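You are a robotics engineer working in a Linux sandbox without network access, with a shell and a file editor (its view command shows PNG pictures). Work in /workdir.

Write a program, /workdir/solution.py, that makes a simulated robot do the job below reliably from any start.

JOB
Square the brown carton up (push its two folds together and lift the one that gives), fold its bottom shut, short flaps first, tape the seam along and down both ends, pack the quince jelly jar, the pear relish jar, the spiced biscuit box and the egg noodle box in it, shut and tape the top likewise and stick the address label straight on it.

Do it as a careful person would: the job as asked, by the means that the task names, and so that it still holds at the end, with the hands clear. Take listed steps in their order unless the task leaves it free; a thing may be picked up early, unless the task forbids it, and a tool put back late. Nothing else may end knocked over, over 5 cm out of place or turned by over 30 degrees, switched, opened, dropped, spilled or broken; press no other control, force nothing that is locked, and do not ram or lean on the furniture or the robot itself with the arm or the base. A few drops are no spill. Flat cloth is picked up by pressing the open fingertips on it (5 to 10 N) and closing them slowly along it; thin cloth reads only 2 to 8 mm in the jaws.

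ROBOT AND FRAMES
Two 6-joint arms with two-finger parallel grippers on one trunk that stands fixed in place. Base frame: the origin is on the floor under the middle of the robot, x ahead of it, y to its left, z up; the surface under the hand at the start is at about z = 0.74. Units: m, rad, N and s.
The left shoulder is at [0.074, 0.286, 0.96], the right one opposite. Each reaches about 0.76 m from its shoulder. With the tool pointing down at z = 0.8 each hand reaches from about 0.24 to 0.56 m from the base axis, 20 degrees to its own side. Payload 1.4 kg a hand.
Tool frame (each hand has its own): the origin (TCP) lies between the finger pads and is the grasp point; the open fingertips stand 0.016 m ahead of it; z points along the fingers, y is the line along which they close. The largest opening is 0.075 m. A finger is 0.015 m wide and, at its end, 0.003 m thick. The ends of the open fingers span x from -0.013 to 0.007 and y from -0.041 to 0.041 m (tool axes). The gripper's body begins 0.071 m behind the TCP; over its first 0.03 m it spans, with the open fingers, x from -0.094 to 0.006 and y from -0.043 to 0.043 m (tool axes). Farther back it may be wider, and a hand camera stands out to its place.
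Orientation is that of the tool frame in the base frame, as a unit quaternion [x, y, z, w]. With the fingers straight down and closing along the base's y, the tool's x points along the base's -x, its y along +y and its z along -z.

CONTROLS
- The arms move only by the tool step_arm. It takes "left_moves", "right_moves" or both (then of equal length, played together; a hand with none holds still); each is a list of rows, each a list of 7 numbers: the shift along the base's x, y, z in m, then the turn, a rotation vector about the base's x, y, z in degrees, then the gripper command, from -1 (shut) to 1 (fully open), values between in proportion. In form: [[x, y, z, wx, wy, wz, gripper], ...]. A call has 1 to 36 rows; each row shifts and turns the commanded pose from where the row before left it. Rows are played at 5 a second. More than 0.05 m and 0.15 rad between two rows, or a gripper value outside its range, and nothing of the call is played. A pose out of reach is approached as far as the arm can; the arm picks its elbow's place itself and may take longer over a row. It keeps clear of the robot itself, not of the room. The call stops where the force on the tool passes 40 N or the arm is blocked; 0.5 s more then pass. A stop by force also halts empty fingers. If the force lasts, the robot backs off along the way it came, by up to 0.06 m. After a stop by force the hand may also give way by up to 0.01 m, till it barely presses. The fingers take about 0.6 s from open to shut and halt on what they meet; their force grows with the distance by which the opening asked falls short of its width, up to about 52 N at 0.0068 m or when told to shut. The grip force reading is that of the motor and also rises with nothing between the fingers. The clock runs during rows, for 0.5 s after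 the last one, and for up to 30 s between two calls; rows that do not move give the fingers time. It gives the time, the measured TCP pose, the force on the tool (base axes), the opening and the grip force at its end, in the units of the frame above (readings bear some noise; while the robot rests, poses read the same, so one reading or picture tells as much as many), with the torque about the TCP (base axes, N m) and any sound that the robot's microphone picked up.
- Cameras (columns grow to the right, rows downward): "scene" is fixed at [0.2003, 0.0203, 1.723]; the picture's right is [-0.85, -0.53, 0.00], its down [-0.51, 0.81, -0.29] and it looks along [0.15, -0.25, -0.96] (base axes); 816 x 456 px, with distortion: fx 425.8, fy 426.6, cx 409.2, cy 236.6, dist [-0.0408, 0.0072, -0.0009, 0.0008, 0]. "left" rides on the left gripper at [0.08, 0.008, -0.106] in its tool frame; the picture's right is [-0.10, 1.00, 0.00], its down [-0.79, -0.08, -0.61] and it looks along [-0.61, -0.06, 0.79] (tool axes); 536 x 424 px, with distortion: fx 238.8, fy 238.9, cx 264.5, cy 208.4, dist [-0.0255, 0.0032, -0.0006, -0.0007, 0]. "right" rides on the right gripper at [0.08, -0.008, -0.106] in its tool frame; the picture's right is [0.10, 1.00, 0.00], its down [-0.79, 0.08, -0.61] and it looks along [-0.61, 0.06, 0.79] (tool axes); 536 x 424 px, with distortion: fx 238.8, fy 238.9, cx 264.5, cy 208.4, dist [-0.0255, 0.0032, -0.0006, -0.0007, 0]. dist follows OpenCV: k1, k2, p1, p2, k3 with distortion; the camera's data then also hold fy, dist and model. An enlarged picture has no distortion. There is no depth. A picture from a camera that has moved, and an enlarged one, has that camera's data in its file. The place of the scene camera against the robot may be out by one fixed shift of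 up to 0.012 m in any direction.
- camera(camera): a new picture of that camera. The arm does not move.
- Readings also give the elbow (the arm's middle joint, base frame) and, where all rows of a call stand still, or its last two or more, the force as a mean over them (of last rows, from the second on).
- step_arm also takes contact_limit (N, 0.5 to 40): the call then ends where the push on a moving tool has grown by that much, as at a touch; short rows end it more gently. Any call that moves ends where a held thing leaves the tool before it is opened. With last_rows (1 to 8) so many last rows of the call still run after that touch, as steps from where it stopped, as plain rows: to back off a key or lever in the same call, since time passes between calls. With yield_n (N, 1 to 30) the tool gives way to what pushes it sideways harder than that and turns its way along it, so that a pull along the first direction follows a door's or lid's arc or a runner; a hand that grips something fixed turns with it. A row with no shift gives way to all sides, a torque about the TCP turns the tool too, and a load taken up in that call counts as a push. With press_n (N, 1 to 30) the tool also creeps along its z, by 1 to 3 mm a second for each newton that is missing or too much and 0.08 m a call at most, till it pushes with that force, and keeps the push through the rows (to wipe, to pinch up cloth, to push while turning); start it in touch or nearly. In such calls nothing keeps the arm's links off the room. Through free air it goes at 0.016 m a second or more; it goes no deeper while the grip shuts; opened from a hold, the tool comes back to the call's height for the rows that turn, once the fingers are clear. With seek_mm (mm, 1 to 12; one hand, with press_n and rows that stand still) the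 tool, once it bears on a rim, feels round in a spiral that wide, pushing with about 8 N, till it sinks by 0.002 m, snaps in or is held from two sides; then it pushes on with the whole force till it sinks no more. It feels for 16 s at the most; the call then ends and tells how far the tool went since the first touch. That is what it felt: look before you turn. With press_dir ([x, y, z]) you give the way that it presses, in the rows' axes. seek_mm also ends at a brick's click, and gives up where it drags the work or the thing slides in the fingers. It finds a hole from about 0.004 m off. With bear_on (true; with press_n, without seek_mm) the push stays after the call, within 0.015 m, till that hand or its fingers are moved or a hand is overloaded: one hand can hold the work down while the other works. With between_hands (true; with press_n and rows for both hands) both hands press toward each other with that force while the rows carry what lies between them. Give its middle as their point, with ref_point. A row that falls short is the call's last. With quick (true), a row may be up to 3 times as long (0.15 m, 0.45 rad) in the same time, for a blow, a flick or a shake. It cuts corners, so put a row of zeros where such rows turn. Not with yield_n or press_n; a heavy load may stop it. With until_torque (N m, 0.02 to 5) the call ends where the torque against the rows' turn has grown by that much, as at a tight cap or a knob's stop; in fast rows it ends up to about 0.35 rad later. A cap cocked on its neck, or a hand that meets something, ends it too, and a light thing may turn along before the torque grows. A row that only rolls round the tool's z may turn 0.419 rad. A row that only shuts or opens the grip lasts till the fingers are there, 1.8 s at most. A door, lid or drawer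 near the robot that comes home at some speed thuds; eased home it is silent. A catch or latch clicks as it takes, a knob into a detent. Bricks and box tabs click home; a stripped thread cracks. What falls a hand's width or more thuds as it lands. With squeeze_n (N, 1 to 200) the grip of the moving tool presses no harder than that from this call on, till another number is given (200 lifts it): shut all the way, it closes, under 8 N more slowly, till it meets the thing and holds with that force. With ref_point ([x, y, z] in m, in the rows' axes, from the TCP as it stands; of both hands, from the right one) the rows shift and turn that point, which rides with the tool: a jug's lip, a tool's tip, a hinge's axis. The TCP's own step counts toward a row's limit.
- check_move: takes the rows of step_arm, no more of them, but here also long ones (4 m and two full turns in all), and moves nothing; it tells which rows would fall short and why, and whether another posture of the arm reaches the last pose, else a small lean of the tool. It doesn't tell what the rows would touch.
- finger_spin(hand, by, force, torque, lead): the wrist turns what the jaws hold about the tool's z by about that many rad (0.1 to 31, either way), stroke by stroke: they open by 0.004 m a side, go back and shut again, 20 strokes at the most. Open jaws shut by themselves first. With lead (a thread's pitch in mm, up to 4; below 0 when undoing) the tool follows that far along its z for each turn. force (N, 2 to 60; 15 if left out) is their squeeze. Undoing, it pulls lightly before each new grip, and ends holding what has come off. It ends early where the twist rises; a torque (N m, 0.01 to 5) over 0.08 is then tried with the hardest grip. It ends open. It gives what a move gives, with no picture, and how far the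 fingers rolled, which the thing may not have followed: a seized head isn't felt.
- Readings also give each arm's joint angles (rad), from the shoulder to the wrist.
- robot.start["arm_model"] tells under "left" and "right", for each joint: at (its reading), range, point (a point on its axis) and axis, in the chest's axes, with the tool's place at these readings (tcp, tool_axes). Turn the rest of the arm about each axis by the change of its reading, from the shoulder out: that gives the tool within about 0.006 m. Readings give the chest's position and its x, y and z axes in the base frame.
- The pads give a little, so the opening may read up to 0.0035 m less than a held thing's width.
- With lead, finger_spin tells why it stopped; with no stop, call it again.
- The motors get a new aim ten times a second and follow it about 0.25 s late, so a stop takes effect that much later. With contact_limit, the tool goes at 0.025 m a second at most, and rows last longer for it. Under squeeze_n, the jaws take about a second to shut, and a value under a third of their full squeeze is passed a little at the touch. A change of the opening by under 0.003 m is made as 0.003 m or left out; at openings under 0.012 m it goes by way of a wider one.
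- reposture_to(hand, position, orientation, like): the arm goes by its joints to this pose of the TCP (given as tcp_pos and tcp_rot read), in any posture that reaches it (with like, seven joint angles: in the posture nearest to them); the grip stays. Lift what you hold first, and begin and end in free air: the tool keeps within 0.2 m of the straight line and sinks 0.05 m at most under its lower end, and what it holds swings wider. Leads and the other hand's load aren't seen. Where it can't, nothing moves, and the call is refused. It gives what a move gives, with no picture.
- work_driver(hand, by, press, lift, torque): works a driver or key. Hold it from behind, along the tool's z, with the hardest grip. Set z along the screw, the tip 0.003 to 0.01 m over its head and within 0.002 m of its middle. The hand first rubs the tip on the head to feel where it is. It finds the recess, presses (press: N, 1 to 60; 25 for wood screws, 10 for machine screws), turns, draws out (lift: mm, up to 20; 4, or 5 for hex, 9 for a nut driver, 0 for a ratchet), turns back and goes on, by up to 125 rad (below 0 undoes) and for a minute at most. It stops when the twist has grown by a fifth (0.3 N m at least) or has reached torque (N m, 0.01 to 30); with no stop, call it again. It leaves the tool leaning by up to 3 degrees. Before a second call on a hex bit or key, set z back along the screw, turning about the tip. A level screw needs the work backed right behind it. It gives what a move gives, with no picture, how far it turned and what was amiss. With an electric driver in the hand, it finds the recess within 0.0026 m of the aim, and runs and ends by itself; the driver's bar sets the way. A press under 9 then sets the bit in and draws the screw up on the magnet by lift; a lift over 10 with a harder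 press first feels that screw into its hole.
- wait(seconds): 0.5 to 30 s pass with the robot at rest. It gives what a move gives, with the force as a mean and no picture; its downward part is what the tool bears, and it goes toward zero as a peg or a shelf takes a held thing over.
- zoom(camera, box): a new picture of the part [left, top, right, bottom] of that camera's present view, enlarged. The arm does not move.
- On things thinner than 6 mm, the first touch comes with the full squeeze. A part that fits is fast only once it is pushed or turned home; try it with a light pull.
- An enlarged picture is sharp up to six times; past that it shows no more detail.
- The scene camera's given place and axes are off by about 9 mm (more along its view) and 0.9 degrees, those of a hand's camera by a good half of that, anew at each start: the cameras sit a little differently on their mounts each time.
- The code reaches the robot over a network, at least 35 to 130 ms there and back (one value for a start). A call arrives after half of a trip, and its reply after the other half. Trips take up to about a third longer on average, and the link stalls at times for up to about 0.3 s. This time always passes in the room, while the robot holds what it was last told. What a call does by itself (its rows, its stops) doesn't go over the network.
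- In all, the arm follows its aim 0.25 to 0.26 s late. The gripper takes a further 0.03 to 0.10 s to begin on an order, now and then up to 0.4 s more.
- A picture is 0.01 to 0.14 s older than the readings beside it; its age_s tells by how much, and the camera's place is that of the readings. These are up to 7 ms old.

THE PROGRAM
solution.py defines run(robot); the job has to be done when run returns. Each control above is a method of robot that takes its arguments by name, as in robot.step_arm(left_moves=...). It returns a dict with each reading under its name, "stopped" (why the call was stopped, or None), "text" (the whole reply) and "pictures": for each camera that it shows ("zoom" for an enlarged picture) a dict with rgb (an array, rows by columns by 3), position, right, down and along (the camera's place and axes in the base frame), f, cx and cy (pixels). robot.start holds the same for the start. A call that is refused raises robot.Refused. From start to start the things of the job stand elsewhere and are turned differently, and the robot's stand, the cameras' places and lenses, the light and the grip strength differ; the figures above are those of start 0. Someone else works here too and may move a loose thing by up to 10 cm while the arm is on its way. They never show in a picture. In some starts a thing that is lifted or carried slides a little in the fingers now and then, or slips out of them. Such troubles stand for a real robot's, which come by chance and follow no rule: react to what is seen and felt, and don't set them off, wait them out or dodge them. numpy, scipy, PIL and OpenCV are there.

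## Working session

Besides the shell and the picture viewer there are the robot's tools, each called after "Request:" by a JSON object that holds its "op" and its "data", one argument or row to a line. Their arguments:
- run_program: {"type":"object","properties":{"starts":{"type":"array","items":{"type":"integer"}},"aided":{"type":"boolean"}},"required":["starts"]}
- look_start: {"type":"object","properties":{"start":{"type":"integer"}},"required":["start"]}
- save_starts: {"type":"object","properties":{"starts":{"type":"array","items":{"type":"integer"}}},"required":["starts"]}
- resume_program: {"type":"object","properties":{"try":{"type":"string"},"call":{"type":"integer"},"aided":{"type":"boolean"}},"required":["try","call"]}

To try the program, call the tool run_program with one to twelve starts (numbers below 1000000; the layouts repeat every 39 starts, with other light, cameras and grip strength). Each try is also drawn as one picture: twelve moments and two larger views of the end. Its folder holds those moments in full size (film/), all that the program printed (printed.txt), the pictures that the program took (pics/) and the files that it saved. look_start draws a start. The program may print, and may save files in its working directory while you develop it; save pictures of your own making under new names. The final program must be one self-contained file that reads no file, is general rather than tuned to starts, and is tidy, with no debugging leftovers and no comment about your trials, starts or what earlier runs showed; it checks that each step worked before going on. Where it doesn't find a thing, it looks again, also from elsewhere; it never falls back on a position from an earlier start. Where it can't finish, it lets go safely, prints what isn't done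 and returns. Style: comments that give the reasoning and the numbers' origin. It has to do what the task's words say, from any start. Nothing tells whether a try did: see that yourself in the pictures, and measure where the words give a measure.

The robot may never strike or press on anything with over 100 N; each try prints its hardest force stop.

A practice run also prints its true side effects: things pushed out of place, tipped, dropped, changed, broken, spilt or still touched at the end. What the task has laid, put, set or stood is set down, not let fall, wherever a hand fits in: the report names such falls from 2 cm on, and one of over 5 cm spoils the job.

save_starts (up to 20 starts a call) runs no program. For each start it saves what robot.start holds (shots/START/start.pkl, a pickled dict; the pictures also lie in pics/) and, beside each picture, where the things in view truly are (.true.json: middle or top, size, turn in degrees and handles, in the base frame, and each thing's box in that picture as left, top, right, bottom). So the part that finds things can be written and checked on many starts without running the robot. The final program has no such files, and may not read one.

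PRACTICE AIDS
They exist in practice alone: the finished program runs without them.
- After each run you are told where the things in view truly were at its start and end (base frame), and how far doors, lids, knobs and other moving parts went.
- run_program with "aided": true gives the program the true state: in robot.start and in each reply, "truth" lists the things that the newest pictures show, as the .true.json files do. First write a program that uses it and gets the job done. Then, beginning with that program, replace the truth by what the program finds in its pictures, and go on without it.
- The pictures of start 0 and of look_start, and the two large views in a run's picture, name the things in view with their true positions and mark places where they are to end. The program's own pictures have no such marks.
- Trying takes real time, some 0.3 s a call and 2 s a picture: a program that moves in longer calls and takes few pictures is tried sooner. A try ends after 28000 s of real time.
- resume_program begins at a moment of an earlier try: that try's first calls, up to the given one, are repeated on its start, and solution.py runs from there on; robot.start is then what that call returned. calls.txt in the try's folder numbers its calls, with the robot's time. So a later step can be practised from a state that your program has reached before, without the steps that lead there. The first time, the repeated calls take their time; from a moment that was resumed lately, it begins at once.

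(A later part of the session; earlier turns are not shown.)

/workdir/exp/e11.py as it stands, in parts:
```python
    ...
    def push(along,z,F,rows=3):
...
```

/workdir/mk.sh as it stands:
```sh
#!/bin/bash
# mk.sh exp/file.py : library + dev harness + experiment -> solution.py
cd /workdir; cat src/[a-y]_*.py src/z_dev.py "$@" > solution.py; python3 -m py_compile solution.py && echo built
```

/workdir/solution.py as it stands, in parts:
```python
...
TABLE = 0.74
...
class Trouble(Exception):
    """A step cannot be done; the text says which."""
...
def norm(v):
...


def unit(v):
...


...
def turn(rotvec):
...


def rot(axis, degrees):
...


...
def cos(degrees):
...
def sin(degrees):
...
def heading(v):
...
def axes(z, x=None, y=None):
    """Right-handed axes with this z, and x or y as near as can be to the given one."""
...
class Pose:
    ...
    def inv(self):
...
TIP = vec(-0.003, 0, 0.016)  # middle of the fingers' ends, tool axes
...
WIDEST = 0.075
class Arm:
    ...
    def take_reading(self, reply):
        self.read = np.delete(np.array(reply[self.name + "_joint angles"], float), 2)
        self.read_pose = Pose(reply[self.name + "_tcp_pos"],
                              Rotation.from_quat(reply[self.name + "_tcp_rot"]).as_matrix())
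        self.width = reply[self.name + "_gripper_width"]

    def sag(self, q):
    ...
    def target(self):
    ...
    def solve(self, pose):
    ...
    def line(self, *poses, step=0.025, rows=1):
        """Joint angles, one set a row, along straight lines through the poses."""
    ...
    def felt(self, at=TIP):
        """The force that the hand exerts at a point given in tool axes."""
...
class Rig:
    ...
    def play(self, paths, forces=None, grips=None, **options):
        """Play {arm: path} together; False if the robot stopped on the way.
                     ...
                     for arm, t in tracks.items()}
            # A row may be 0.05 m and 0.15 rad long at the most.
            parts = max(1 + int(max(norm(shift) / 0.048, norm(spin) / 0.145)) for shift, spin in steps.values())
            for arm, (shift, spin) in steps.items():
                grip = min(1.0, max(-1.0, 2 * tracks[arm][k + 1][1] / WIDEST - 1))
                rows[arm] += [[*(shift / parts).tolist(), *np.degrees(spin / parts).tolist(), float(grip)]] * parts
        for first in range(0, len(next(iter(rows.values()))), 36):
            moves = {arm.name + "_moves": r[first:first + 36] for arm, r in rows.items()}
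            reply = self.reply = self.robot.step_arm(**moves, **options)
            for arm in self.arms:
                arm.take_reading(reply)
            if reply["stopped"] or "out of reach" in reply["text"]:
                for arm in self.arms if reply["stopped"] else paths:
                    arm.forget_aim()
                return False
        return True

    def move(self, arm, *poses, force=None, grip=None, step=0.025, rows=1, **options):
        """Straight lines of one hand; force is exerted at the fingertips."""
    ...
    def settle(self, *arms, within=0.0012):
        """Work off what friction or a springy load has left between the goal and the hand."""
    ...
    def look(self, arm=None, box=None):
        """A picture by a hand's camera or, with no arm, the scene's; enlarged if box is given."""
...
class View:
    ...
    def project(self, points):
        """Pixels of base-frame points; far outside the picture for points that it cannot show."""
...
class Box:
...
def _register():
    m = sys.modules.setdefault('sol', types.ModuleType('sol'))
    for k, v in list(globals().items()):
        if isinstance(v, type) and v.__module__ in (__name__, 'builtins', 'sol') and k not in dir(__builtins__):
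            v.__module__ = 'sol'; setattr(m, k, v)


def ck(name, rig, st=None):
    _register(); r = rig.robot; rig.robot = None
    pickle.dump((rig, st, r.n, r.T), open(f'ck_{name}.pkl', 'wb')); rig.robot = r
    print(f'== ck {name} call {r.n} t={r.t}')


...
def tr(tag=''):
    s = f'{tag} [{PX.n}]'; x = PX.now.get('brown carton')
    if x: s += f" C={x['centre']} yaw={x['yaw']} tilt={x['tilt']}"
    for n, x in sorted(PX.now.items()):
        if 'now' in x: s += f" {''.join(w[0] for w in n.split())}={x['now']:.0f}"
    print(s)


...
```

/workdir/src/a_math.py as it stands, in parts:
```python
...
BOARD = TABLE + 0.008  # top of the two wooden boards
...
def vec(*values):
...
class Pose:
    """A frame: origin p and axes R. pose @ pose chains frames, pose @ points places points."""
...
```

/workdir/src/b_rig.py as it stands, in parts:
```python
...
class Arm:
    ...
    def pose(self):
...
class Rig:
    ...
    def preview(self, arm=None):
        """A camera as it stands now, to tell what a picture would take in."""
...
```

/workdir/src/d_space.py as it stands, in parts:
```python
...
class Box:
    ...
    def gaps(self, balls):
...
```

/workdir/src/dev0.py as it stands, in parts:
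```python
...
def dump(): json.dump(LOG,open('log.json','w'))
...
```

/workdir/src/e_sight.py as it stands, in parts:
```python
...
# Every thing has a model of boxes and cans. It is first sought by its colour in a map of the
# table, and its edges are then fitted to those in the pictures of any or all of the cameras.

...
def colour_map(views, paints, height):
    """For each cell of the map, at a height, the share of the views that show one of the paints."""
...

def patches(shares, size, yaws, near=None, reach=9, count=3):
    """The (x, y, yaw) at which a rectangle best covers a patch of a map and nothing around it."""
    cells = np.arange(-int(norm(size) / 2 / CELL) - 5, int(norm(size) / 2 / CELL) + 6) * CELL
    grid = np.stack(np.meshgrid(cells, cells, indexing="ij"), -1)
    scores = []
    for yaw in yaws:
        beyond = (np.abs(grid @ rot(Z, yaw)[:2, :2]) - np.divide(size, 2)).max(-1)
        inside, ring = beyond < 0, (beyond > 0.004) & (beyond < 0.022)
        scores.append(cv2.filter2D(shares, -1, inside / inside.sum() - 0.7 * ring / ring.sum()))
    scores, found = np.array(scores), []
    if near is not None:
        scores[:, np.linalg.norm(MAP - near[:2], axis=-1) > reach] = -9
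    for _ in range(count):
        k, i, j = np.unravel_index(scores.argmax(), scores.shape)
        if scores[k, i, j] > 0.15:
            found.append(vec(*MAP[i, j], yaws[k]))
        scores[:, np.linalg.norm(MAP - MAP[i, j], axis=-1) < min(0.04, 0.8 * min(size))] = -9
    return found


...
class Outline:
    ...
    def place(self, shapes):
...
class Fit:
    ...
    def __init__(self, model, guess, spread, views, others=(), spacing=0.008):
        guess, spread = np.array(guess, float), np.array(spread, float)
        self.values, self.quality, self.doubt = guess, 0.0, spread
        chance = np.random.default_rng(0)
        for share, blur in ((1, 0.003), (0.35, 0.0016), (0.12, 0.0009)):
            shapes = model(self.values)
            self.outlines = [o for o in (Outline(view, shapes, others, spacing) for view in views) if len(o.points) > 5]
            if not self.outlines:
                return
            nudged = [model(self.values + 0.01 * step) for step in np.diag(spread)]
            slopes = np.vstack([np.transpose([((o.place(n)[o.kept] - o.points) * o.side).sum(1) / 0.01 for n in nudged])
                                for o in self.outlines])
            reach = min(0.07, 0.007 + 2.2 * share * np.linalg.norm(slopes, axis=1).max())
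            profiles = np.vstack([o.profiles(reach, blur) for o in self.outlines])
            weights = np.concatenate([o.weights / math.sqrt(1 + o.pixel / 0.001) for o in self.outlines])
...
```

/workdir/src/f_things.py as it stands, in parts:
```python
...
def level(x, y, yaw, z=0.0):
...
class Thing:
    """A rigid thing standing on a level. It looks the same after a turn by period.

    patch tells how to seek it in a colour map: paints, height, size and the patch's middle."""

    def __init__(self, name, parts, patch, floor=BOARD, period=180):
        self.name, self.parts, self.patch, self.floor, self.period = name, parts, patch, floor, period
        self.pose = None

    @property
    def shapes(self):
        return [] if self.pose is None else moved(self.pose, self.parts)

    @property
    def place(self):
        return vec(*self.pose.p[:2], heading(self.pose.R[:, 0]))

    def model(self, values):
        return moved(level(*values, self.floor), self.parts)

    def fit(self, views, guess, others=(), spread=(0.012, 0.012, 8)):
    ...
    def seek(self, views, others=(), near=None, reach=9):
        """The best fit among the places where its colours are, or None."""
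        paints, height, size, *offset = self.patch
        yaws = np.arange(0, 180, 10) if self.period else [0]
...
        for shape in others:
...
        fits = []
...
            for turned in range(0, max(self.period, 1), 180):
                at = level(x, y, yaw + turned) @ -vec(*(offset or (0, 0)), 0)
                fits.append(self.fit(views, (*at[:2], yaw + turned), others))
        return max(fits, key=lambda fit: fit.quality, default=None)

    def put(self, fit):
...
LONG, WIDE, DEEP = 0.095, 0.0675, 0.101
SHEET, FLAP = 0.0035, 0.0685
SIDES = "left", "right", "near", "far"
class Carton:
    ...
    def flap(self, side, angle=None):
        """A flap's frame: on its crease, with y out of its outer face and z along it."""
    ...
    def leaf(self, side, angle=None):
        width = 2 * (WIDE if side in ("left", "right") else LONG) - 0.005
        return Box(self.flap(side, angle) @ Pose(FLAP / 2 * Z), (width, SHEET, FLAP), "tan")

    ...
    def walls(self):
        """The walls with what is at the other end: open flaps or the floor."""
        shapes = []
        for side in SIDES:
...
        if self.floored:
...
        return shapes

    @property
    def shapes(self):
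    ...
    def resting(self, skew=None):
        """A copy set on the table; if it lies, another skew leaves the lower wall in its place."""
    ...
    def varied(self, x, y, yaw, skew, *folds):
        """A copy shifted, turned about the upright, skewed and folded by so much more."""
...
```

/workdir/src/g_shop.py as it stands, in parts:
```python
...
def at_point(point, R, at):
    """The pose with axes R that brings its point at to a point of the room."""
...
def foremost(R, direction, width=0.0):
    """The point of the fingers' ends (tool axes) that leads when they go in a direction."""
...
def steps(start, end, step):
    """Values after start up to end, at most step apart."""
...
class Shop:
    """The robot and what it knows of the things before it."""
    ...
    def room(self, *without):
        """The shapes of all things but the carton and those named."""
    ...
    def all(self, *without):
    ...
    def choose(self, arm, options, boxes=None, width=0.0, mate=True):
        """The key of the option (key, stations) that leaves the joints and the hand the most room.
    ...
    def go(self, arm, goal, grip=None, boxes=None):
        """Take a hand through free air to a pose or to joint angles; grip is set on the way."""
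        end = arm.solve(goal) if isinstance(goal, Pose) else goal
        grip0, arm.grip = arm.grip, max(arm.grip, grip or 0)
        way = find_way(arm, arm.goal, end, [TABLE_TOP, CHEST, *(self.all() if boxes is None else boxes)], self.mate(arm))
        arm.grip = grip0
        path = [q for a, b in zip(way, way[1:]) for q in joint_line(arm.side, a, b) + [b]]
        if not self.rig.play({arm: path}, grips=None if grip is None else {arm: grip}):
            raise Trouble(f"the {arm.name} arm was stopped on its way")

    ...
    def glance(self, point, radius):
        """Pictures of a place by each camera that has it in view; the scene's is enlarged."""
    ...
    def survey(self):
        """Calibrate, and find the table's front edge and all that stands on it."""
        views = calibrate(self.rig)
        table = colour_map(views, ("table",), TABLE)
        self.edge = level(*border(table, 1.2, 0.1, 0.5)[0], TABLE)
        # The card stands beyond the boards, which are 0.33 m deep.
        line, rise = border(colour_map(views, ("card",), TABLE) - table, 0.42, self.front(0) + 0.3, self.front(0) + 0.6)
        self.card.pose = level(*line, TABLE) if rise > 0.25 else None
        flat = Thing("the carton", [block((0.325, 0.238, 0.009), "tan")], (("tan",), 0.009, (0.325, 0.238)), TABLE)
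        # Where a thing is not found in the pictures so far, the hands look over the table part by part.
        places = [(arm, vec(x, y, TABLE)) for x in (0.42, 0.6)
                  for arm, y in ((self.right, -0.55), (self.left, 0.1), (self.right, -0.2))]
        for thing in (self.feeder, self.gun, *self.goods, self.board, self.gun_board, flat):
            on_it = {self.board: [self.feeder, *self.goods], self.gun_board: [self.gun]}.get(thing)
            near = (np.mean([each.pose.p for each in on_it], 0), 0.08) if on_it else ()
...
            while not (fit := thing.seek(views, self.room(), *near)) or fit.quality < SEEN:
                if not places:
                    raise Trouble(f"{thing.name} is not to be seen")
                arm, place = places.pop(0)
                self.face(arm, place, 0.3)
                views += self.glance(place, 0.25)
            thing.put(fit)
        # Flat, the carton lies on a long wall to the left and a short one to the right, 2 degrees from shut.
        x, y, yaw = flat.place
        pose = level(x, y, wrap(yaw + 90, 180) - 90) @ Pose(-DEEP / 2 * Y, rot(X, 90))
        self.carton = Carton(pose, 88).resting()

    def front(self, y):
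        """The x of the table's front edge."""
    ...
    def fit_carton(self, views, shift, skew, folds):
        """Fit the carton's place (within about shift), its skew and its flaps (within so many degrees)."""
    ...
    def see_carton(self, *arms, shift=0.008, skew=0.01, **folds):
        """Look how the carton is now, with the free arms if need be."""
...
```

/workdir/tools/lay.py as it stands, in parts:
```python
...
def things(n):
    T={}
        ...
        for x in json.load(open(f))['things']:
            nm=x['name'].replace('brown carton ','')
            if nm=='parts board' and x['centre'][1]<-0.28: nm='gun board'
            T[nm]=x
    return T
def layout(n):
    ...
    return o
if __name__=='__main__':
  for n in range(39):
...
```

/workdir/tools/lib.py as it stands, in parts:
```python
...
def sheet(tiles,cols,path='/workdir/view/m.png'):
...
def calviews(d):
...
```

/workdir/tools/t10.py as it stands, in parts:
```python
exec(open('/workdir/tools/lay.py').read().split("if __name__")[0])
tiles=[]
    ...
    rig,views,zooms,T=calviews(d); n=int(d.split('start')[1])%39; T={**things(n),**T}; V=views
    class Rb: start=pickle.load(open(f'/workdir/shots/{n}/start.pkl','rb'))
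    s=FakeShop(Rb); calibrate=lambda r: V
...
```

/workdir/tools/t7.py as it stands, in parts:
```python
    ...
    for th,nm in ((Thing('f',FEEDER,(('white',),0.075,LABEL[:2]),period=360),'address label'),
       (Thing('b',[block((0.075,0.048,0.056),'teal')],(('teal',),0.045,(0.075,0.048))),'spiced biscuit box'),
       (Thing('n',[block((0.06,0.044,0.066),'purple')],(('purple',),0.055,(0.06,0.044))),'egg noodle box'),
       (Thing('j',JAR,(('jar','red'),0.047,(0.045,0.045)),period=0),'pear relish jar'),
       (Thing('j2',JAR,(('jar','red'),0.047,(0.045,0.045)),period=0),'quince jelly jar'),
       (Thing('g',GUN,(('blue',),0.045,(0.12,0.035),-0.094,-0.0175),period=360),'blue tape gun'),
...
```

View /workdir/view/m.png

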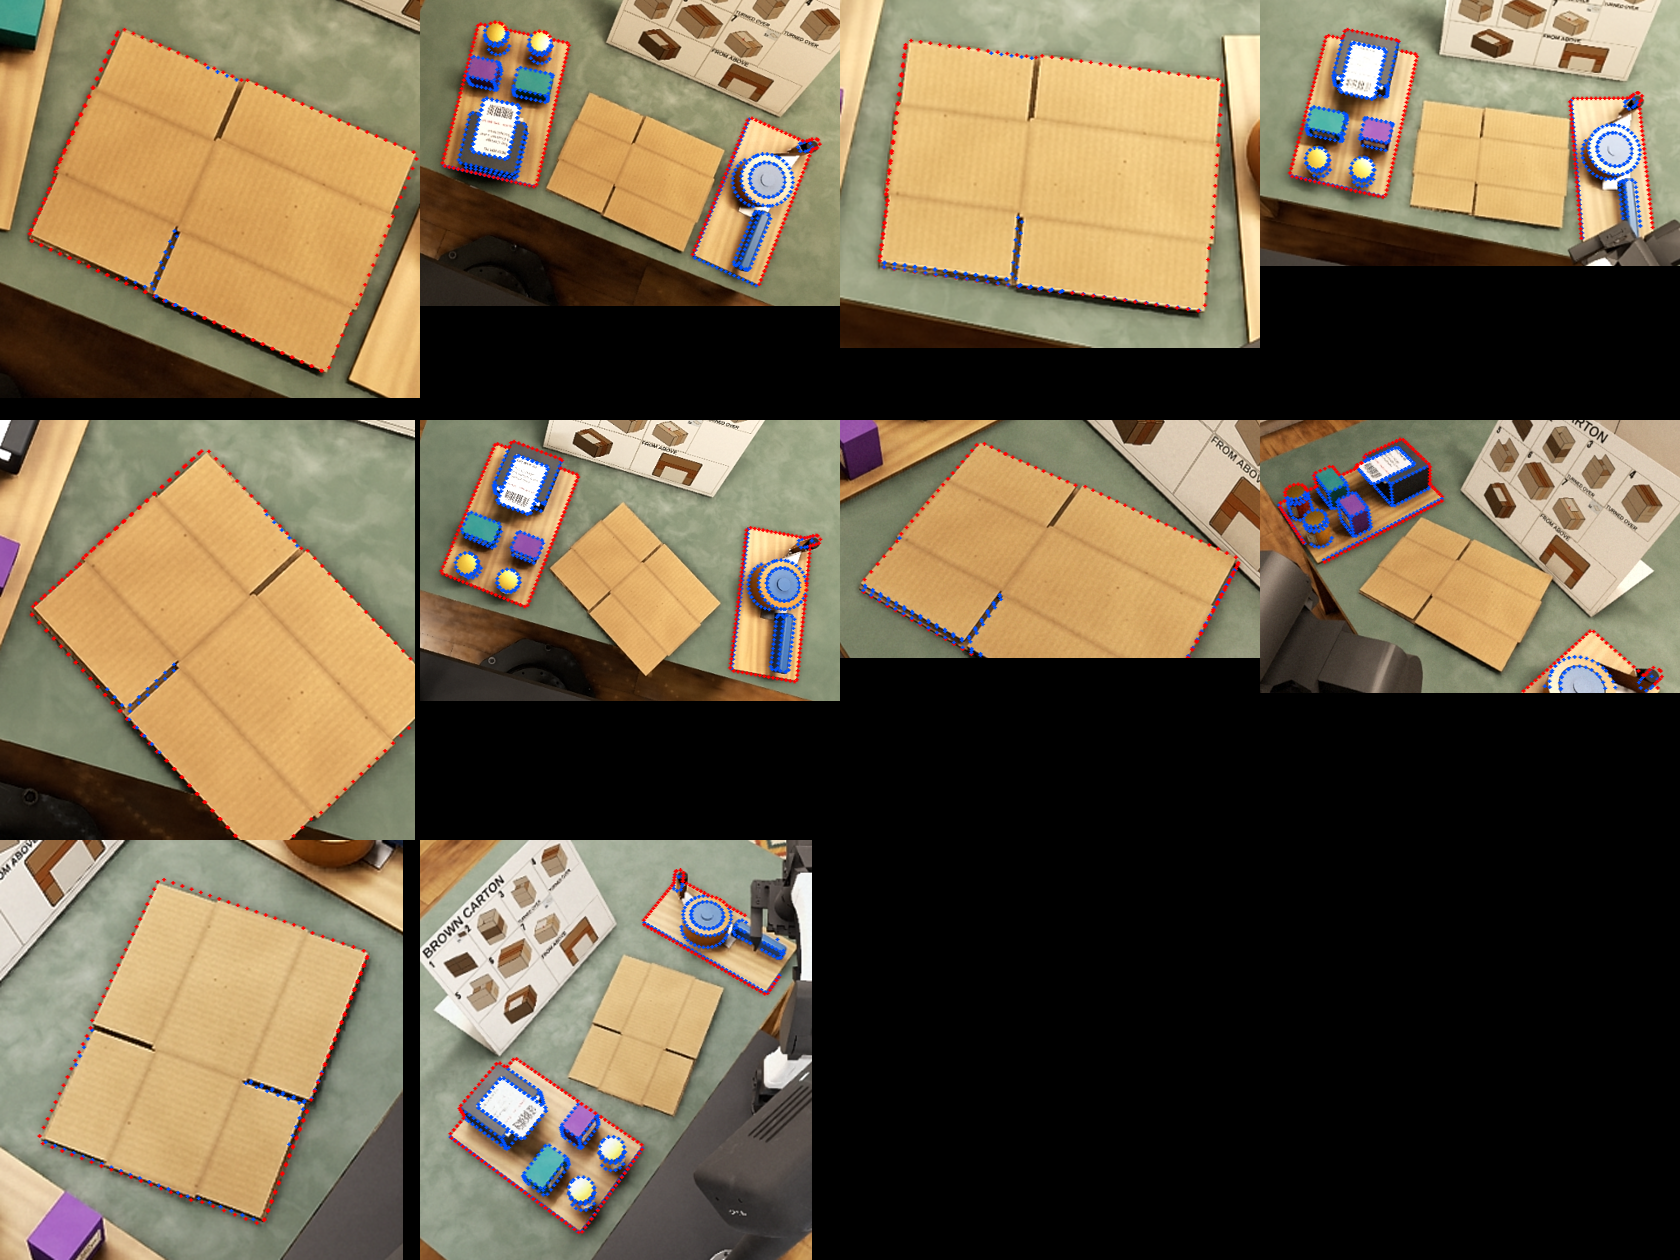

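```bash
cd /workdir; python3 - <<'EOF'
p='/workdir/src/g_shop.py'; s=open(p).read()
s=s.replace('for thing in (self.feeder, *self.goods, self.gun,','for thing in (self.feeder, self.gun, *self.goods,')
s=s.replace('''            near = (np.mean([each.pose.p for each in on_it], 0), 0.08) if on_it else ()
''','''            near = (np.mean([each.pose.p for each in on_it], 0), 0.08) if on_it else ()
            near = (self.feeder.pose.p, 0.33) if thing in self.goods else near
''')
open(p,'w').write(s)
p='/workdir/src/f_things.py'; s=open(p).read()
s=s.replace('''        fits = []
        for x, y, yaw in patches(colour_map(views, paints, self.floor + height), size, yaws, near, reach):
            if all(shape.gaps(vec(x, y, self.floor + height / 2, 0)[None])[0] > -0.003 for shape in others):
                for turned in range(0, max(self.period, 1), 180):
                    at = level(x, y, yaw + turned) @ -vec(*(offset or (0, 0)), 0)
                    fits.append(self.fit(views, (*at[:2], yaw + turned), others))
''','''        shares = colour_map(views, paints, self.floor + height)
        cells = np.column_stack([MAP.reshape(-1, 2), np.tile((self.floor + height / 2, 0), (shares.size, 1))])
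        for shape in others:
            shares[shape.gaps(cells).reshape(shares.shape) < -0.001] = 0
        fits = []
        for x, y, yaw in patches(shares, size, yaws, near, reach):
            for turned in range(0, max(self.period, 1), 180):
                at = level(x, y, yaw + turned) @ -vec(*(offset or (0, 0)), 0)
                fits.append(self.fit(views, (*at[:2], yaw + turned), others))
''')
a=s.index('        shapes = []\n        for side in SIDES:'); b=s.index('    @property\n    def shapes(self):\n        return self.walls')
s=s[:a]+'''        shapes = []
        for side in SIDES:
            crease = self.flap(side, 0)
            width, height = (2 * WIDE, DEEP - 0.008) if side in ("left", "right") else (2 * LONG, DEEP)
            shapes.append(Box(crease @ Pose(-height / 2 * Z), (width, SHEET, height), "tan"))
            if not self.floored:
                shapes.append(Box(crease @ Pose(-(height + FLAP / 2) * Z), (width - 0.005, SHEET, FLAP), "tan"))
        if self.floored:
            shapes.append(Box(self.pose @ Pose((0.002 - DEEP) * Z), (2 * LONG + SHEET, 2 * WIDE + SHEET, 0.008), "tan"))
        return shapes

'''+s[b:]
s=s.replace('else LONG) - 0.004','else LONG) - 0.005')
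open(p,'w').write(s)
EOF
python3 tools/t10.py 040_start{11,45,23} | cut -c1-330
```

```text
l feeder 0.59  | tape gun 0.50  | cuit box 0.61  | odle box 0.70  | a jar 0.55 [0.496 0.082 0.009] | a jar 0.56 [ 0.495  0.082 -1.127] | ts board 0.55  | 's board 0.50  | e carton 0.50  | 040_start11 card [ 0.6  -0.32  2.  ] edge 0.1888874679928084 2.5 12.0s
  carton [-0.0019  0.0025 -0.1129 -0.0012] 0.8208478064766502 [0.0003 0.0003 0.142  0.01  ] 0.2s
l feeder 0.70  | tape gun 0.48  | cuit box 0.47  | odle box 0.59  | a jar 0.47 [ 0.635  0.159 -0.038] | a jar 0.42 [0.649 0.064 0.236] | ts board 0.60  | 's board 0.63  | e carton 0.55  | 040_start45 card [ 0.71  -0.275 -3.   ] edge 0.31543637662320556 -1.0 14.6s
  carton [-0.0003  0.0015 -0.2511 -0.0035] 0.7977426829729479 [0.0003 0.0003 0.1261 0.01  ] 0.2s
l feeder 0.55  | tape gun 0.54  | cuit box 0.55  | odle box 0.70  | a jar 0.50 [ 0.263 -0.076  0.679] | a jar 0.44 [0.264 0.02  0.392] | ts board 0.56  | 's board 0.52  | e carton 0.53  | 040_start23 card [ 0.58  -0.335 -0.5  ] edge 0.17735643376530943 -1.0 11.0s
  carton [ 0.0005  0.0027 -0.5142 -0.0015] 0.7166474139960648 [0.0003 0.0003 0.1587 0.01  ] 0.2s
```

```bash
cd /workdir; python3 - <<'EOF'
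p='/workdir/src/f_things.py'; s=open(p).read()
s=s.replace('''        return max(fits, key=lambda fit: fit.quality, default=None)
''','''        fits = [fit for fit in fits if all(shape.gaps(vec(*fit.values[:2], self.floor + height / 2, 0)[None]) > -0.002
                                           for shape in others)]
        return max(fits, key=lambda fit: fit.quality, default=None)
''')
open(p,'w').write(s)
EOF
python3 tools/t10.py 040_start{11,70} | cut -c1-330; cat > tools/t11.py <<'EOF'
exec(open('/workdir/tools/lay.py').read().split("if __name__")[0])
t=[]
for d in ('11','45','15','70','86','23'):
  rig,views,zooms,T=calviews('040_start'+d)
  g=lambda m: np.repeat((255*m[::-1,::-1]).astype(np.uint8)[...,None],3,2)
  t+=[g(colour_map(views,('jar','red'),BOARD+.047))]
sheet(t,3)
EOF
python3 tools/t11.py
```

```text
l feeder 0.59  | tape gun 0.50  | cuit box 0.61  | odle box 0.70  | a jar 0.55 [0.496 0.082 0.009] | a jar 0.48 [ 0.518 -0.012 -0.272] | ts board 0.59  | 's board 0.50  | e carton 0.50  | 040_start11 card [ 0.6  -0.32  2.  ] edge 0.1888874679928084 2.5 12.1s
  carton [-0.0019  0.0025 -0.1129 -0.0012] 0.8208478064766502 [0.0003 0.0003 0.142  0.01  ] 0.2s
l feeder 0.61  | tape gun 0.51  | cuit box 0.51  | odle box 0.65  | a jar 0.54 [0.338 0.18  0.057] | a jar 0.50 [0.344 0.275 2.674] | ts board 0.71  | 's board 0.66  | e carton 0.54  | 040_start70 card [ 0.67 -0.01  0.  ] edge 0.27866668079663365 2.0 13.5s
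  carton [-0.0002  0.0016 -0.3387  0.0014] 0.7847892361945714 [0.0003 0.0003 0.1429 0.01  ] 0.2s
```

View /workdir/view/m.png

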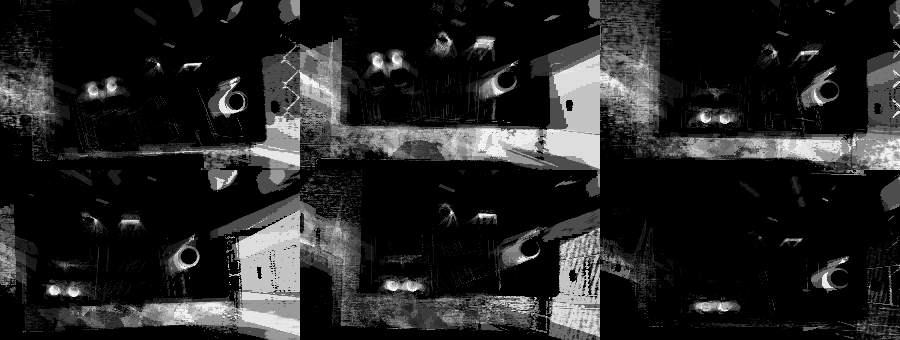

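```bash
cd /workdir; sed -i 's/def patches(shares, size, yaws, near=None, reach=9, count=3)/def patches(shares, size, yaws, near=None, reach=9, count=4)/' src/e_sight.py
cat > src/h_square.py <<'EOF'


# ---------------------------------------------------------------- squaring the carton up
# Flat, the creases hold against more than a hand can push. So the left fold is backed by the
# parts board, the left hand pins the lower layer down, and the right one pushes and lifts.

def lower_wall(carton):
    """The frame on the table under the wall that a lying carton rests on; y points away from the robot."""
    return level(*(carton.flap("near", 0) @ (-DEEP / 2 * Z))[:2], heading(carton.pose.R[:, 0]), TABLE)


def beside_board(shop):
    """Where the lower wall lies with its fold at the board, and room for the left hand before it."""
    edge = shop.board.pose.R[:, 0] * -np.sign(shop.board.pose.R[1, 0])
    wall = level(*(shop.board.pose.p + (0.105 + LONG) * edge)[:2], heading(edge), TABLE)
    return wall + wall.R[:, 1] * (max(shop.front(wall.p[1]) + 0.15, 0.42) - wall.p[0]) / wall.R[0, 1]


def slide_to_board(shop):
    """Drag the flat carton under a fingertip till its left fold lies along the board."""
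    rig, right = shop.rig, shop.right
    for _ in range(5):
        wall, aim = lower_wall(shop.carton), beside_board(shop)
        off = aim.inv() @ wall
        askew = heading(off.R[:, 0])
        if abs(askew) < 6 and off.p[0] < 0.014 and abs(off.p[1]) < 0.015:
            return
        # Held toward the corner that trails, it swings round when the other meets the board.
        spot = vec(-0.03, -0.035 * np.sign(askew), 0.011)
        start, end = wall @ spot, aim @ (spot - 0.012 * X)
        options = []
        for R in (lean(bearing(right, start), tilt, roll) for tilt in (5, 15, 25, 35) for roll in range(-90, 91, 45)):
            options.append((R, [(at_point(point, R, foremost(R, -Z)),) for point in (start, end)]))
        R = shop.choose(right, options)
        low = foremost(R, -Z)
        shop.go(right, at_point(start + 0.04 * Z, R, low), grip=0)
        if shop.carton_moved(right):
            continue
        rig.move(right, at_point(start, R, low), step=0.012)
        rig.move(right, right.target, force=-7 * Z, rows=2)
        rig.move(right, at_point(end, R, low), force=-7 * Z + 1.5 * unit(end - start), step=0.008)
        rig.move(right, at_point(aim @ spot, R, low), rows=3)
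        rig.move(right, right.target + 0.13 * Z)
        shop.carton = shop.carton.but(pose=aim @ wall.inv() @ shop.carton.pose)
        shop.see_carton(right, shift=0.015)
    raise Trouble("the flat carton does not slide to the board")


def overlap(R, ahead):
    """How far closed fingertips that slide on the table reach over the edge of a sheet when they meet it."""
    face = np.array([[x, y, TIP[2]] for x in np.linspace(-0.008, 0.006, 29) for y in np.linspace(-0.003, 0.003, 13)]) @ R.T
    return (face @ ahead).max() - (face @ ahead)[face[:, 2] < face[:, 2].min() + SHEET].max()


def pin_lower_flap(shop):
    """Wedge the left fingertips onto the lower long flap, which juts out 4 mm under the short one above it."""
    rig, left, carton = shop.rig, shop.left, shop.carton
    wall = lower_wall(carton)
    ahead, edge = wall.R[:, 1], wall @ vec(0.02, -DEEP / 2 - FLAP, 0)
    swept = [shape for skew in (70, 45, 20, 0) for shape in (carton.resting(skew).leaf(side) for side in ("left", "far"))]
    options = []
    for azimuth in range(-60, 11, 10):
        for R in (lean(heading(ahead) + azimuth, tilt, roll) for tilt in range(25, 61, 5) for roll in range(-180, 180, 5)):
            if 0.002 < overlap(R, ahead) < 0.0036:
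                low = foremost(R, -Z)
                contact = edge - ahead * ((R @ (foremost(R, ahead) - low)) @ ahead - overlap(R, ahead))
                pose = at_point(contact, R, low)
                options.append(((pose, low), [(pose, *swept), (pose - 0.012 * ahead,)]))
    pose, low = shop.choose(left, options)
    shop.go(left, pose - 0.012 * ahead + 0.025 * Z, grip=0)
    rig.move(left, pose - 0.01 * ahead, step=0.008)
    rig.settle(left)
    rig.play({left: left.line(pose + 0.004 * ahead, rows=5)}, {left: [(low, 1.5 * ahead - 1.5 * Z)]})
    rig.play({left: [left.goal] * 3}, {left: (low, 3 * ahead - 5 * Z)})
    return ahead


def push_folds(shop):
    """Push the right fold toward the left one and up, with the pad of a leaning finger."""
    rig, left, right = shop.rig, shop.left, shop.right
    wall, opened = lower_wall(shop.carton), 90 - shop.carton.skew
    along, ahead = wall.R[:, 0], wall.R[:, 1]

    def fold(angle):
        return wall @ vec(LONG + 2 * WIDE * cos(angle) + SHEET * sin(angle), -0.015,
                          SHEET + 2 * WIDE * sin(angle) - SHEET * cos(angle))

    seat = min(0.016, fold(opened)[2] - TABLE - 0.002)  # the pad reaches so far past the fold
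    options = []
    for forward_tilt in (0, 10, 20, 30):
        for side_tilt in (20, 28):
            R = rot(along, forward_tilt) @ axes(-Z * cos(side_tilt) - along * sin(side_tilt), x=-ahead)
            pad = vec(0.006 if forward_tilt else 0, np.sign(R[:, 1] @ along) * WIDEST / 2, TIP[2] - seat)
            options.append(((R, pad), [(at_point(fold(angle) + gap * along, R, pad),)
                                       for angle, gap in ((opened, 0.012), (45, 0), (92, 0))]))
    R, pad = shop.choose(right, options, shop.room(shop.gun_board), WIDEST, mate=False)
    shop.go(right, at_point(fold(opened) + 0.012 * along + 0.03 * Z, R, pad), grip=WIDEST)
    rig.move(right, at_point(fold(opened) + 0.012 * along, R, pad), step=0.01)
    rig.settle(right)
    first = 4 if opened < 8 else 1
    rig.play({right: right.line(at_point(fold(opened) - 0.003 * along, R, pad), rows=6)},
             {right: (pad, -first * along - 1.5 * (opened < 8) * Z)})
    shop.see_carton(left, skew=2)
    pin_lower_flap(shop)
    start = right.pose @ pad - fold(opened)
    # The creases yield at about 0.4 N m in all; the board slides at 7.5 N.
    angles = np.r_[opened, opened, opened, steps(opened, 40, 3), steps(max(opened, 40), 92, 5)]
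    forces = [(pad, -np.interp(angle, (25, 45, 65, 92), (7, 4.8, 3, 1.8)) * along) for angle in angles]
    rig.play({right: [right.solve(at_point(start + fold(angle), R, pad)) for angle in angles]}, {right: forces})
    shop.note("pushed")
    rig.move(right, *(at_point(start + fold(angle) + gap * along, R, pad) for angle, gap in ((75, 0.01), (60, 0.025), (55, 0.05))),
             step=0.012)
    rig.play({left: left.line(left.pose - 0.02 * ahead + 0.01 * Z, left.pose - 0.03 * ahead + 0.05 * Z, step=0.012),
              right: right.line(right.target + 0.08 * Z + 0.03 * along)})
    shop.carton = shop.carton.resting(40)


def open_carton(shop):
    """Open the flat carton so far that it can stand; it springs back by some 40 degrees."""
    for _ in range(5):
        if shop.carton.skew > 75:
            slide_to_board(shop)
        push_folds(shop)
        shop.find_skew()
        if shop.carton.skew < 55:
            return
    raise Trouble("the flat carton does not open")
EOF
cat >> src/g_shop.py <<'EOF'

    def carton_moved(self, *arms):
        """A last look before the carton is touched."""
        before = self.carton.pose
        return norm(self.see_carton(*arms).pose.p - before.p) > 0.008

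    def find_skew(self):
        """Look at a lying carton that may have opened by any amount."""
        views = self.glance(self.carton.pose @ (-0.3 * DEEP * Z), 0.22)
        guesses = [self.carton.resting(skew) for skew in (25, 40, 55, 70, 85)]
        fits = []
        for self.carton in guesses:
            fits.append((self.fit_carton(views, 0.008, 6, {}), self.carton))
        fit, carton = max(fits, key=lambda f: f[0].quality)
        self.carton = carton.varied(*fit.values)
        self.see_carton(self.right, skew=3)
EOF
cat > src/z_dev.py <<'EOF'


# ================================================================ dev harness
import glob, json, os, pickle, sys, types, traceback, time
np.set_printoptions(precision=4, suppress=True, linewidth=190)
DRY = False
_out = None


def log(*a):
    global _out
    if DRY: return print(*a)
    _out = _out or open('log.txt', 'w', buffering=1)
    print(f'[{PX.n} {PX.t:.0f}s]', *a, file=_out)


class Proxy:
    def __init__(s, robot):
        s.r, s.start, s.n, s.T, s.t, s.Refused = robot, robot.start, 0, {}, robot.start['time_s'], robot.Refused
        s.note(robot.start)

    def note(s, rep):
        s.now = {x['name'].replace('brown carton ', ''): x for x in rep.get('truth') or []}
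        s.T.update(s.now); s.t = rep.get('time_s', s.t); s.last = rep

    def __getattr__(s, name):
        def call(**kw):
            rep = getattr(s.r, name)(**kw); s.n += 1; s.note(rep)
            t = rep['text']
            if rep.get('stopped'): log('   STOP', rep['stopped'][:150], where())
            if 'out of reach' in t and name == 'step_arm':
                i = t.index('out of reach'); log('   SHORT', t[max(0, i - 12):i + 170].replace('\n', ' '), where())
            if rep.get('heard'): log('   SOUND', str(rep['heard'])[:70], where())
            return rep
        return call


def where(n=2):
    skip = ('call', 'play', 'move', 'where', '_choose', 'choose', '_see', 'note', '_note', 'settle', '_find')
    return '<' + ' '.join(f'{f.name}:{f.lineno}' for f in [f for f in traceback.extract_stack() if f.name not in skip][::-1][:n]) + '>'


def _register():
    m = sys.modules.setdefault('sol', types.ModuleType('sol'))
    for k, v in list(globals().items()):
        if isinstance(v, type) and v.__module__ in (__name__, 'builtins', 'sol') and k not in dir(__builtins__):
            v.__module__ = 'sol'; setattr(m, k, v)


def ck(name, shop):
    if DRY: return
    _register(); rig = shop.rig; r = rig.robot; rig.robot = rig.reply = shop.fit = None
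    for v in rig.lenses.values(): v.rgb = None
    pickle.dump((shop, name, r.n, r.T), open(f'ck_{r.n:04d}_{r.t:.1f}_{name}.pkl', 'wb')); rig.robot = r
    log(f'== ck {name}')


def truth_text():
    s = ''; x = PX.now.get('brown carton')
    if x: s += f" C={x['centre']} yaw={x['yaw']:.0f} tilt={x['tilt']}"
    for n, x in sorted(PX.now.items()):
        if 'now' in x: s += f" {''.join(w[0] for w in n.split())}={x['now']:.0f}"
    return s


def keep(view, tag):
    if not DRY: cv2.imwrite(f'k{PX.n:04d}_{tag}.jpg', view.rgb[..., ::-1], [cv2.IMWRITE_JPEG_QUALITY, 88])
    return view


def keep_fit(fit, shapes, tag):
    tiles = []
    for o in getattr(fit, 'outlines', [])[-4:]:
        v = o.view; s = 400 / max(v.size); img = cv2.resize(v.rgb, None, fx=s, fy=s, interpolation=cv2.INTER_AREA)
        for p, r in zip((v.project(o.place(shapes)[o.kept]) + .5) * s - .5, o.rim):
            if abs(p).max() < 900: cv2.circle(img, (int(p[0] * 16), int(p[1] * 16)), 16, (255, 0, 0) if r else (0, 80, 255), -1, cv2.LINE_AA, 4)
        t = np.zeros((400, 400, 3), np.uint8); t[:img.shape[0], :img.shape[1]] = img; tiles.append(t)
    if tiles: cv2.imwrite(f'k{PX.n:04d}_{tag}.jpg', np.hstack(tiles)[..., ::-1], [cv2.IMWRITE_JPEG_QUALITY, 88])


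def _note(self, tag, point=None):
    s = ''
    for a in self.rig.arms:
        s += f' {a.name[0]}: F={a.felt().round(1)} err={(1000 * (a.pose.p - a.target.p)).round()} w={a.width:.4f}'
    if not DRY:
        lens = self.rig.preview(); p = self.carton.pose @ (-0.03 * Z) if point is None else point; u = lens.project(p); h = 0.2 * lens.f / norm(p - lens.pose.p)
        box = np.r_[np.maximum(u - h, 0), np.minimum(u + h, lens.size)]
        if (box[2:] - box[:2]).min() > 20: keep(self.rig.look(None, box), tag.replace(' ', '_'))
    log('NOTE', tag, s, truth_text())
Shop.note = _note
_see0, _choose0, _find0 = Shop.see_carton, Shop.choose, Shop.find


def _see(self, *a, **k):
    if DRY: return self.carton
    before = self.carton
    try: return _see0(self, *a, **k)
    finally:
        c, f = self.carton, self.fit
        keep_fit(f, before.varied(*f.values).shapes, 'fit')
        log(f'SEE q={f.quality:.2f} n={len(getattr(f,"outlines",[]))} d={(1000 * f.values[:2]).round()} p={c.pose.p.round(3)} yaw={heading(c.pose.R[:, 0]):.1f} skew={c.skew:.1f} folds={[round(v) for v in c.folds.values()]} |', truth_text(), where(1))


def _choose(self, arm, options, *a, **k):
    t = time.time(); options = list(options); key = _choose0(self, arm, options, *a, **k)
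    R = [s for kk, s in options if kk is key][0][0][0].R
    log(f'choose {arm.name[0]} score={self.score:.2f} n={len(options)} az={heading(R[:, 2]):.0f} tilt={math.degrees(math.acos(-R[2, 2])):.0f} x={R[:, 0].round(1)} {time.time() - t:.1f}s', where(1))
    SCORES.append((where(1), self.score)); return key


def _find(self, thing, *a):
    if DRY: return True
    before = thing.place; r = _find0(self, thing, *a)
    log('FIND', thing.name, thing.place.round(3), 'moved', (thing.place - before).round(3), where(1)); return r
Shop.see_carton, Shop.choose, Shop.find = _see, _choose, _find
SCORES = []


def run_stages(robot, stages, until=None):
    global PX
    PX = Proxy(robot); _register(); names = [n for n, _ in stages]; first = 0
    if robot.start['time_s'] > 0:
        path = sorted(glob.glob(f"/workdir/runs/*/ck_*_{robot.start['time_s']:.1f}_*.pkl"))
        for p in path[::-1]:
            shop, name, n, T = pickle.load(open(p, 'rb'))
            if norm(shop.right.read_pose.p - robot.start['right_tcp_pos']) < 0.002: break
        else: raise RuntimeError('no ck')
        shop.rig.robot = PX; PX.n = n; first = names.index(name) + 1; print('resumed', p)
    else:
        shop = Shop(PX)
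    for name, stage in stages[first:]:
        try: stage(shop)
        except Exception as e:
            if DRY: raise
            log(traceback.format_exc()); print('FAILED in', name, repr(e), f'call {PX.n} t={PX.t:.0f}'); shop.carton and shop.note('failed'); return
        ck(name, shop)
        if name == until: break
    print(f'done to {name} call {PX.n} t={PX.t:.0f}')
EOF
cat > exp/s1.py <<'EOF'


STAGES = [('survey', lambda s: s.survey()), ('slide', slide_to_board), ('open', open_carton)]
def run(robot): run_stages(robot, STAGES)
EOF
cat > tools/dry.py <<'EOF'
"""dry.py [-v] [layouts...] : run solution.py on a kinematic mock with perception bypassed"""
import sys,pickle,runpy,os,io,contextlib,traceback,collections
exec(open('/workdir/tools/lay.py').read().split("if __name__")[0])
class Mock:
    class Refused(Exception): pass
    def __init__(s,n):
        s.start=pickle.load(open(f'/workdir/shots/{n}/start.pkl','rb')); s.t=0
        s.pose={h:Pose(s.start[h+'_tcp_pos'],Rotation.from_quat(s.start[h+'_tcp_rot']).as_matrix()) for h in('left','right')}; s.g={'left':1,'right':1}
    def rep(s,**k):
        r=dict(s.start); r.update(stopped=None,text='',time_s=round(s.t,1),heard=None)
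        for h,sd in(('left',-1),('right',1)):
            arm=getattr(s.shop,h); q=arm.goal-arm.sag(arm.goal)
            r[h+'_joint angles']=np.insert(q,2,0).tolist(); r[h+'_tcp_pos']=s.pose[h].p.tolist(); r[h+'_tcp_rot']=Rotation.from_matrix(s.pose[h].R).as_quat().tolist(); r[h+'_gripper_width']=(s.g[h]+1)*0.0375
        r.update(k); return r
    def step_arm(s,**kw):
        for h in('left','right'):
            for r in kw.get(h+'_moves',[]):
                assert norm(r[:3])<=0.05 and norm(np.radians(r[3:6]))<=0.15 and abs(r[6])<=1
                s.pose[h]=Pose(s.pose[h].p+r[:3],turn(np.radians(r[3:6]))@s.pose[h].R); s.g[h]=r[6]
        s.t+=0.5+0.2*max(len(kw.get(h+'_moves',[])) for h in('left','right')); return s.rep()
    def wait(s,seconds): s.t+=seconds; return s.rep()
    def camera(s,camera): return s.rep(pictures={camera:s.start['pictures'][camera]})
    def zoom(s,camera,box): return s.rep(pictures={'zoom':s.start['pictures'][camera]})
BOARDS={5:(0.5,0.14,-90),11:(0.365,-0.005,101),25:(0.47,0.16,-90),36:(0.43,0.08,-90)}
def fake_survey(G,n,mk):
    def survey(s):
        mk.shop=s; o=layout(n); lv=G['level']; rng=np.random.default_rng(n)
        B=lv(*BOARDS[n],TABLE) if n in BOARDS else lv(*o['B'].p[:2],heading(o['B'].R[:,0]),TABLE)
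        s.board.pose=B; T=o['T']; yaw=heading(B.R[:,0])
        for th,nm,d in zip(s.goods,('spiced biscuit box','egg noodle box','pear relish jar','quince jelly jar'),((-0.052,-0.044),(0.057,-0.045),(0.047,-0.13),(-0.048,-0.13))):
            p=T[nm]['centre'] if nm in T else B@vec(*d,0); th.pose=lv(*p[:2],yaw,BOARD)
        s.feeder.pose=lv(*(B@vec(0,0.075,0))[:2],yaw+90,BOARD)
        g=(o['G'].p[0],o['G'].p[1],heading(o['G'].R[:,0])) if 'G' in o else (B.p[0]+rng.uniform(-0.02,0.02),B.p[1]-rng.uniform(0.575,0.63),rng.uniform(-8,10))
        s.gun.pose=lv(*g,BOARD); s.gun_board.pose=lv(g[0],g[1],g[2]+90,TABLE)
        e=B.p[0]-rng.uniform(0.18,0.21); s.edge=lv(e,0,0,TABLE); s.card.pose=lv(e+0.39,B.p[1]-0.3,0,TABLE)
        K=o['K']; s.carton=G['Carton'](lv(*(K@vec(0.0675,0,0))[:2],heading(K.R[:,0]))@G['Pose'](-0.0505*Y,rot(X,90)),88).resting()
        s.rig.play({a:G['joint_line'](a.side,a.goal,G['PARKED']) for a in s.rig.arms})
    return survey
def one(n,verbose):
    g=runpy.run_path('/workdir/solution.py'); G=g['run'].__globals__; G['DRY']=True; mk=Mock(n); S=G['Shop']
    S.survey=fake_survey(G,n,mk); G['Arm'].strain=lambda s: np.zeros(6); S.find_skew=lambda s: None
    if os.path.exists('/workdir/tools/drypatch.py'): exec(open('/workdir/tools/drypatch.py').read(),G)
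    buf=io.StringIO(); err=None
    try:
        with contextlib.redirect_stdout(sys.stdout if verbose else buf): g['run'](mk)
    except Exception as e: err=(traceback.format_exc()[-1200:] if verbose or type(e).__name__!='Trouble' else f'{e} '+' '.join(f'{f.name}:{f.lineno}' for f in traceback.extract_tb(e.__traceback__)[3:]))
    return n,err,mk.t,G['SCORES']
if __name__=='__main__':
    os.makedirs('/tmp/dry',exist_ok=True); os.chdir('/tmp/dry'); v='-v' in sys.argv; ns=[int(a) for a in sys.argv[1:] if a!='-v'] or range(39)
    import multiprocessing as mp
    res=[one(n,v) for n in ns] if len(ns)==1 else mp.get_context('fork').Pool(2).starmap(one,[(n,v) for n in ns],1)
    low=collections.defaultdict(list)
    for n,err,t,sc in res:
        if err: print(n,'FAIL',err)
        for w,s in sc: low[w].append((round(s,2),n))
    print('ok',sum(not r[1] for r in res),'of',len(res),'time',round(np.mean([r[2] for r in res])))
    for w,l in low.items(): print(w,'median',np.median([s for s,_ in l]).round(2),'worst',' '.join(f'{s}({n})' for s,n in sorted(l)[:5]))
EOF
export OMP_NUM_THREADS=1; ./mk.sh exp/s1.py && python3 tools/dry.py -v 28
```

```text
built
choose r score=1.39 n=20 az=17 tilt=5 x=[-0.9  0.5 -0.1] 0.0s <slide_to_board:1418>
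choose r score=1.40 n=8 az=42 tilt=28 x=[-0.9  0.1 -0.3] 0.0s <push_folds:1480>
choose l score=1.02 n=602 az=-5 tilt=30 x=[0.4 0.9 0.2] 0.4s <pin_lower_flap:1453>
NOTE pushed  l: F=[0. 0. 0.] err=[-0.  0. -0.] w=0.0000 r: F=[0. 0. 0.] err=[-0. -0. -0.] w=0.0750 
done to open call 18 t=46
ok 1 of 1 time 46
<slide_to_board:1418> median 1.39 worst 1.39(28)
<push_folds:1480> median 1.4 worst 1.4(28)
<pin_lower_flap:1453> median 1.02 worst 1.02(28)
```

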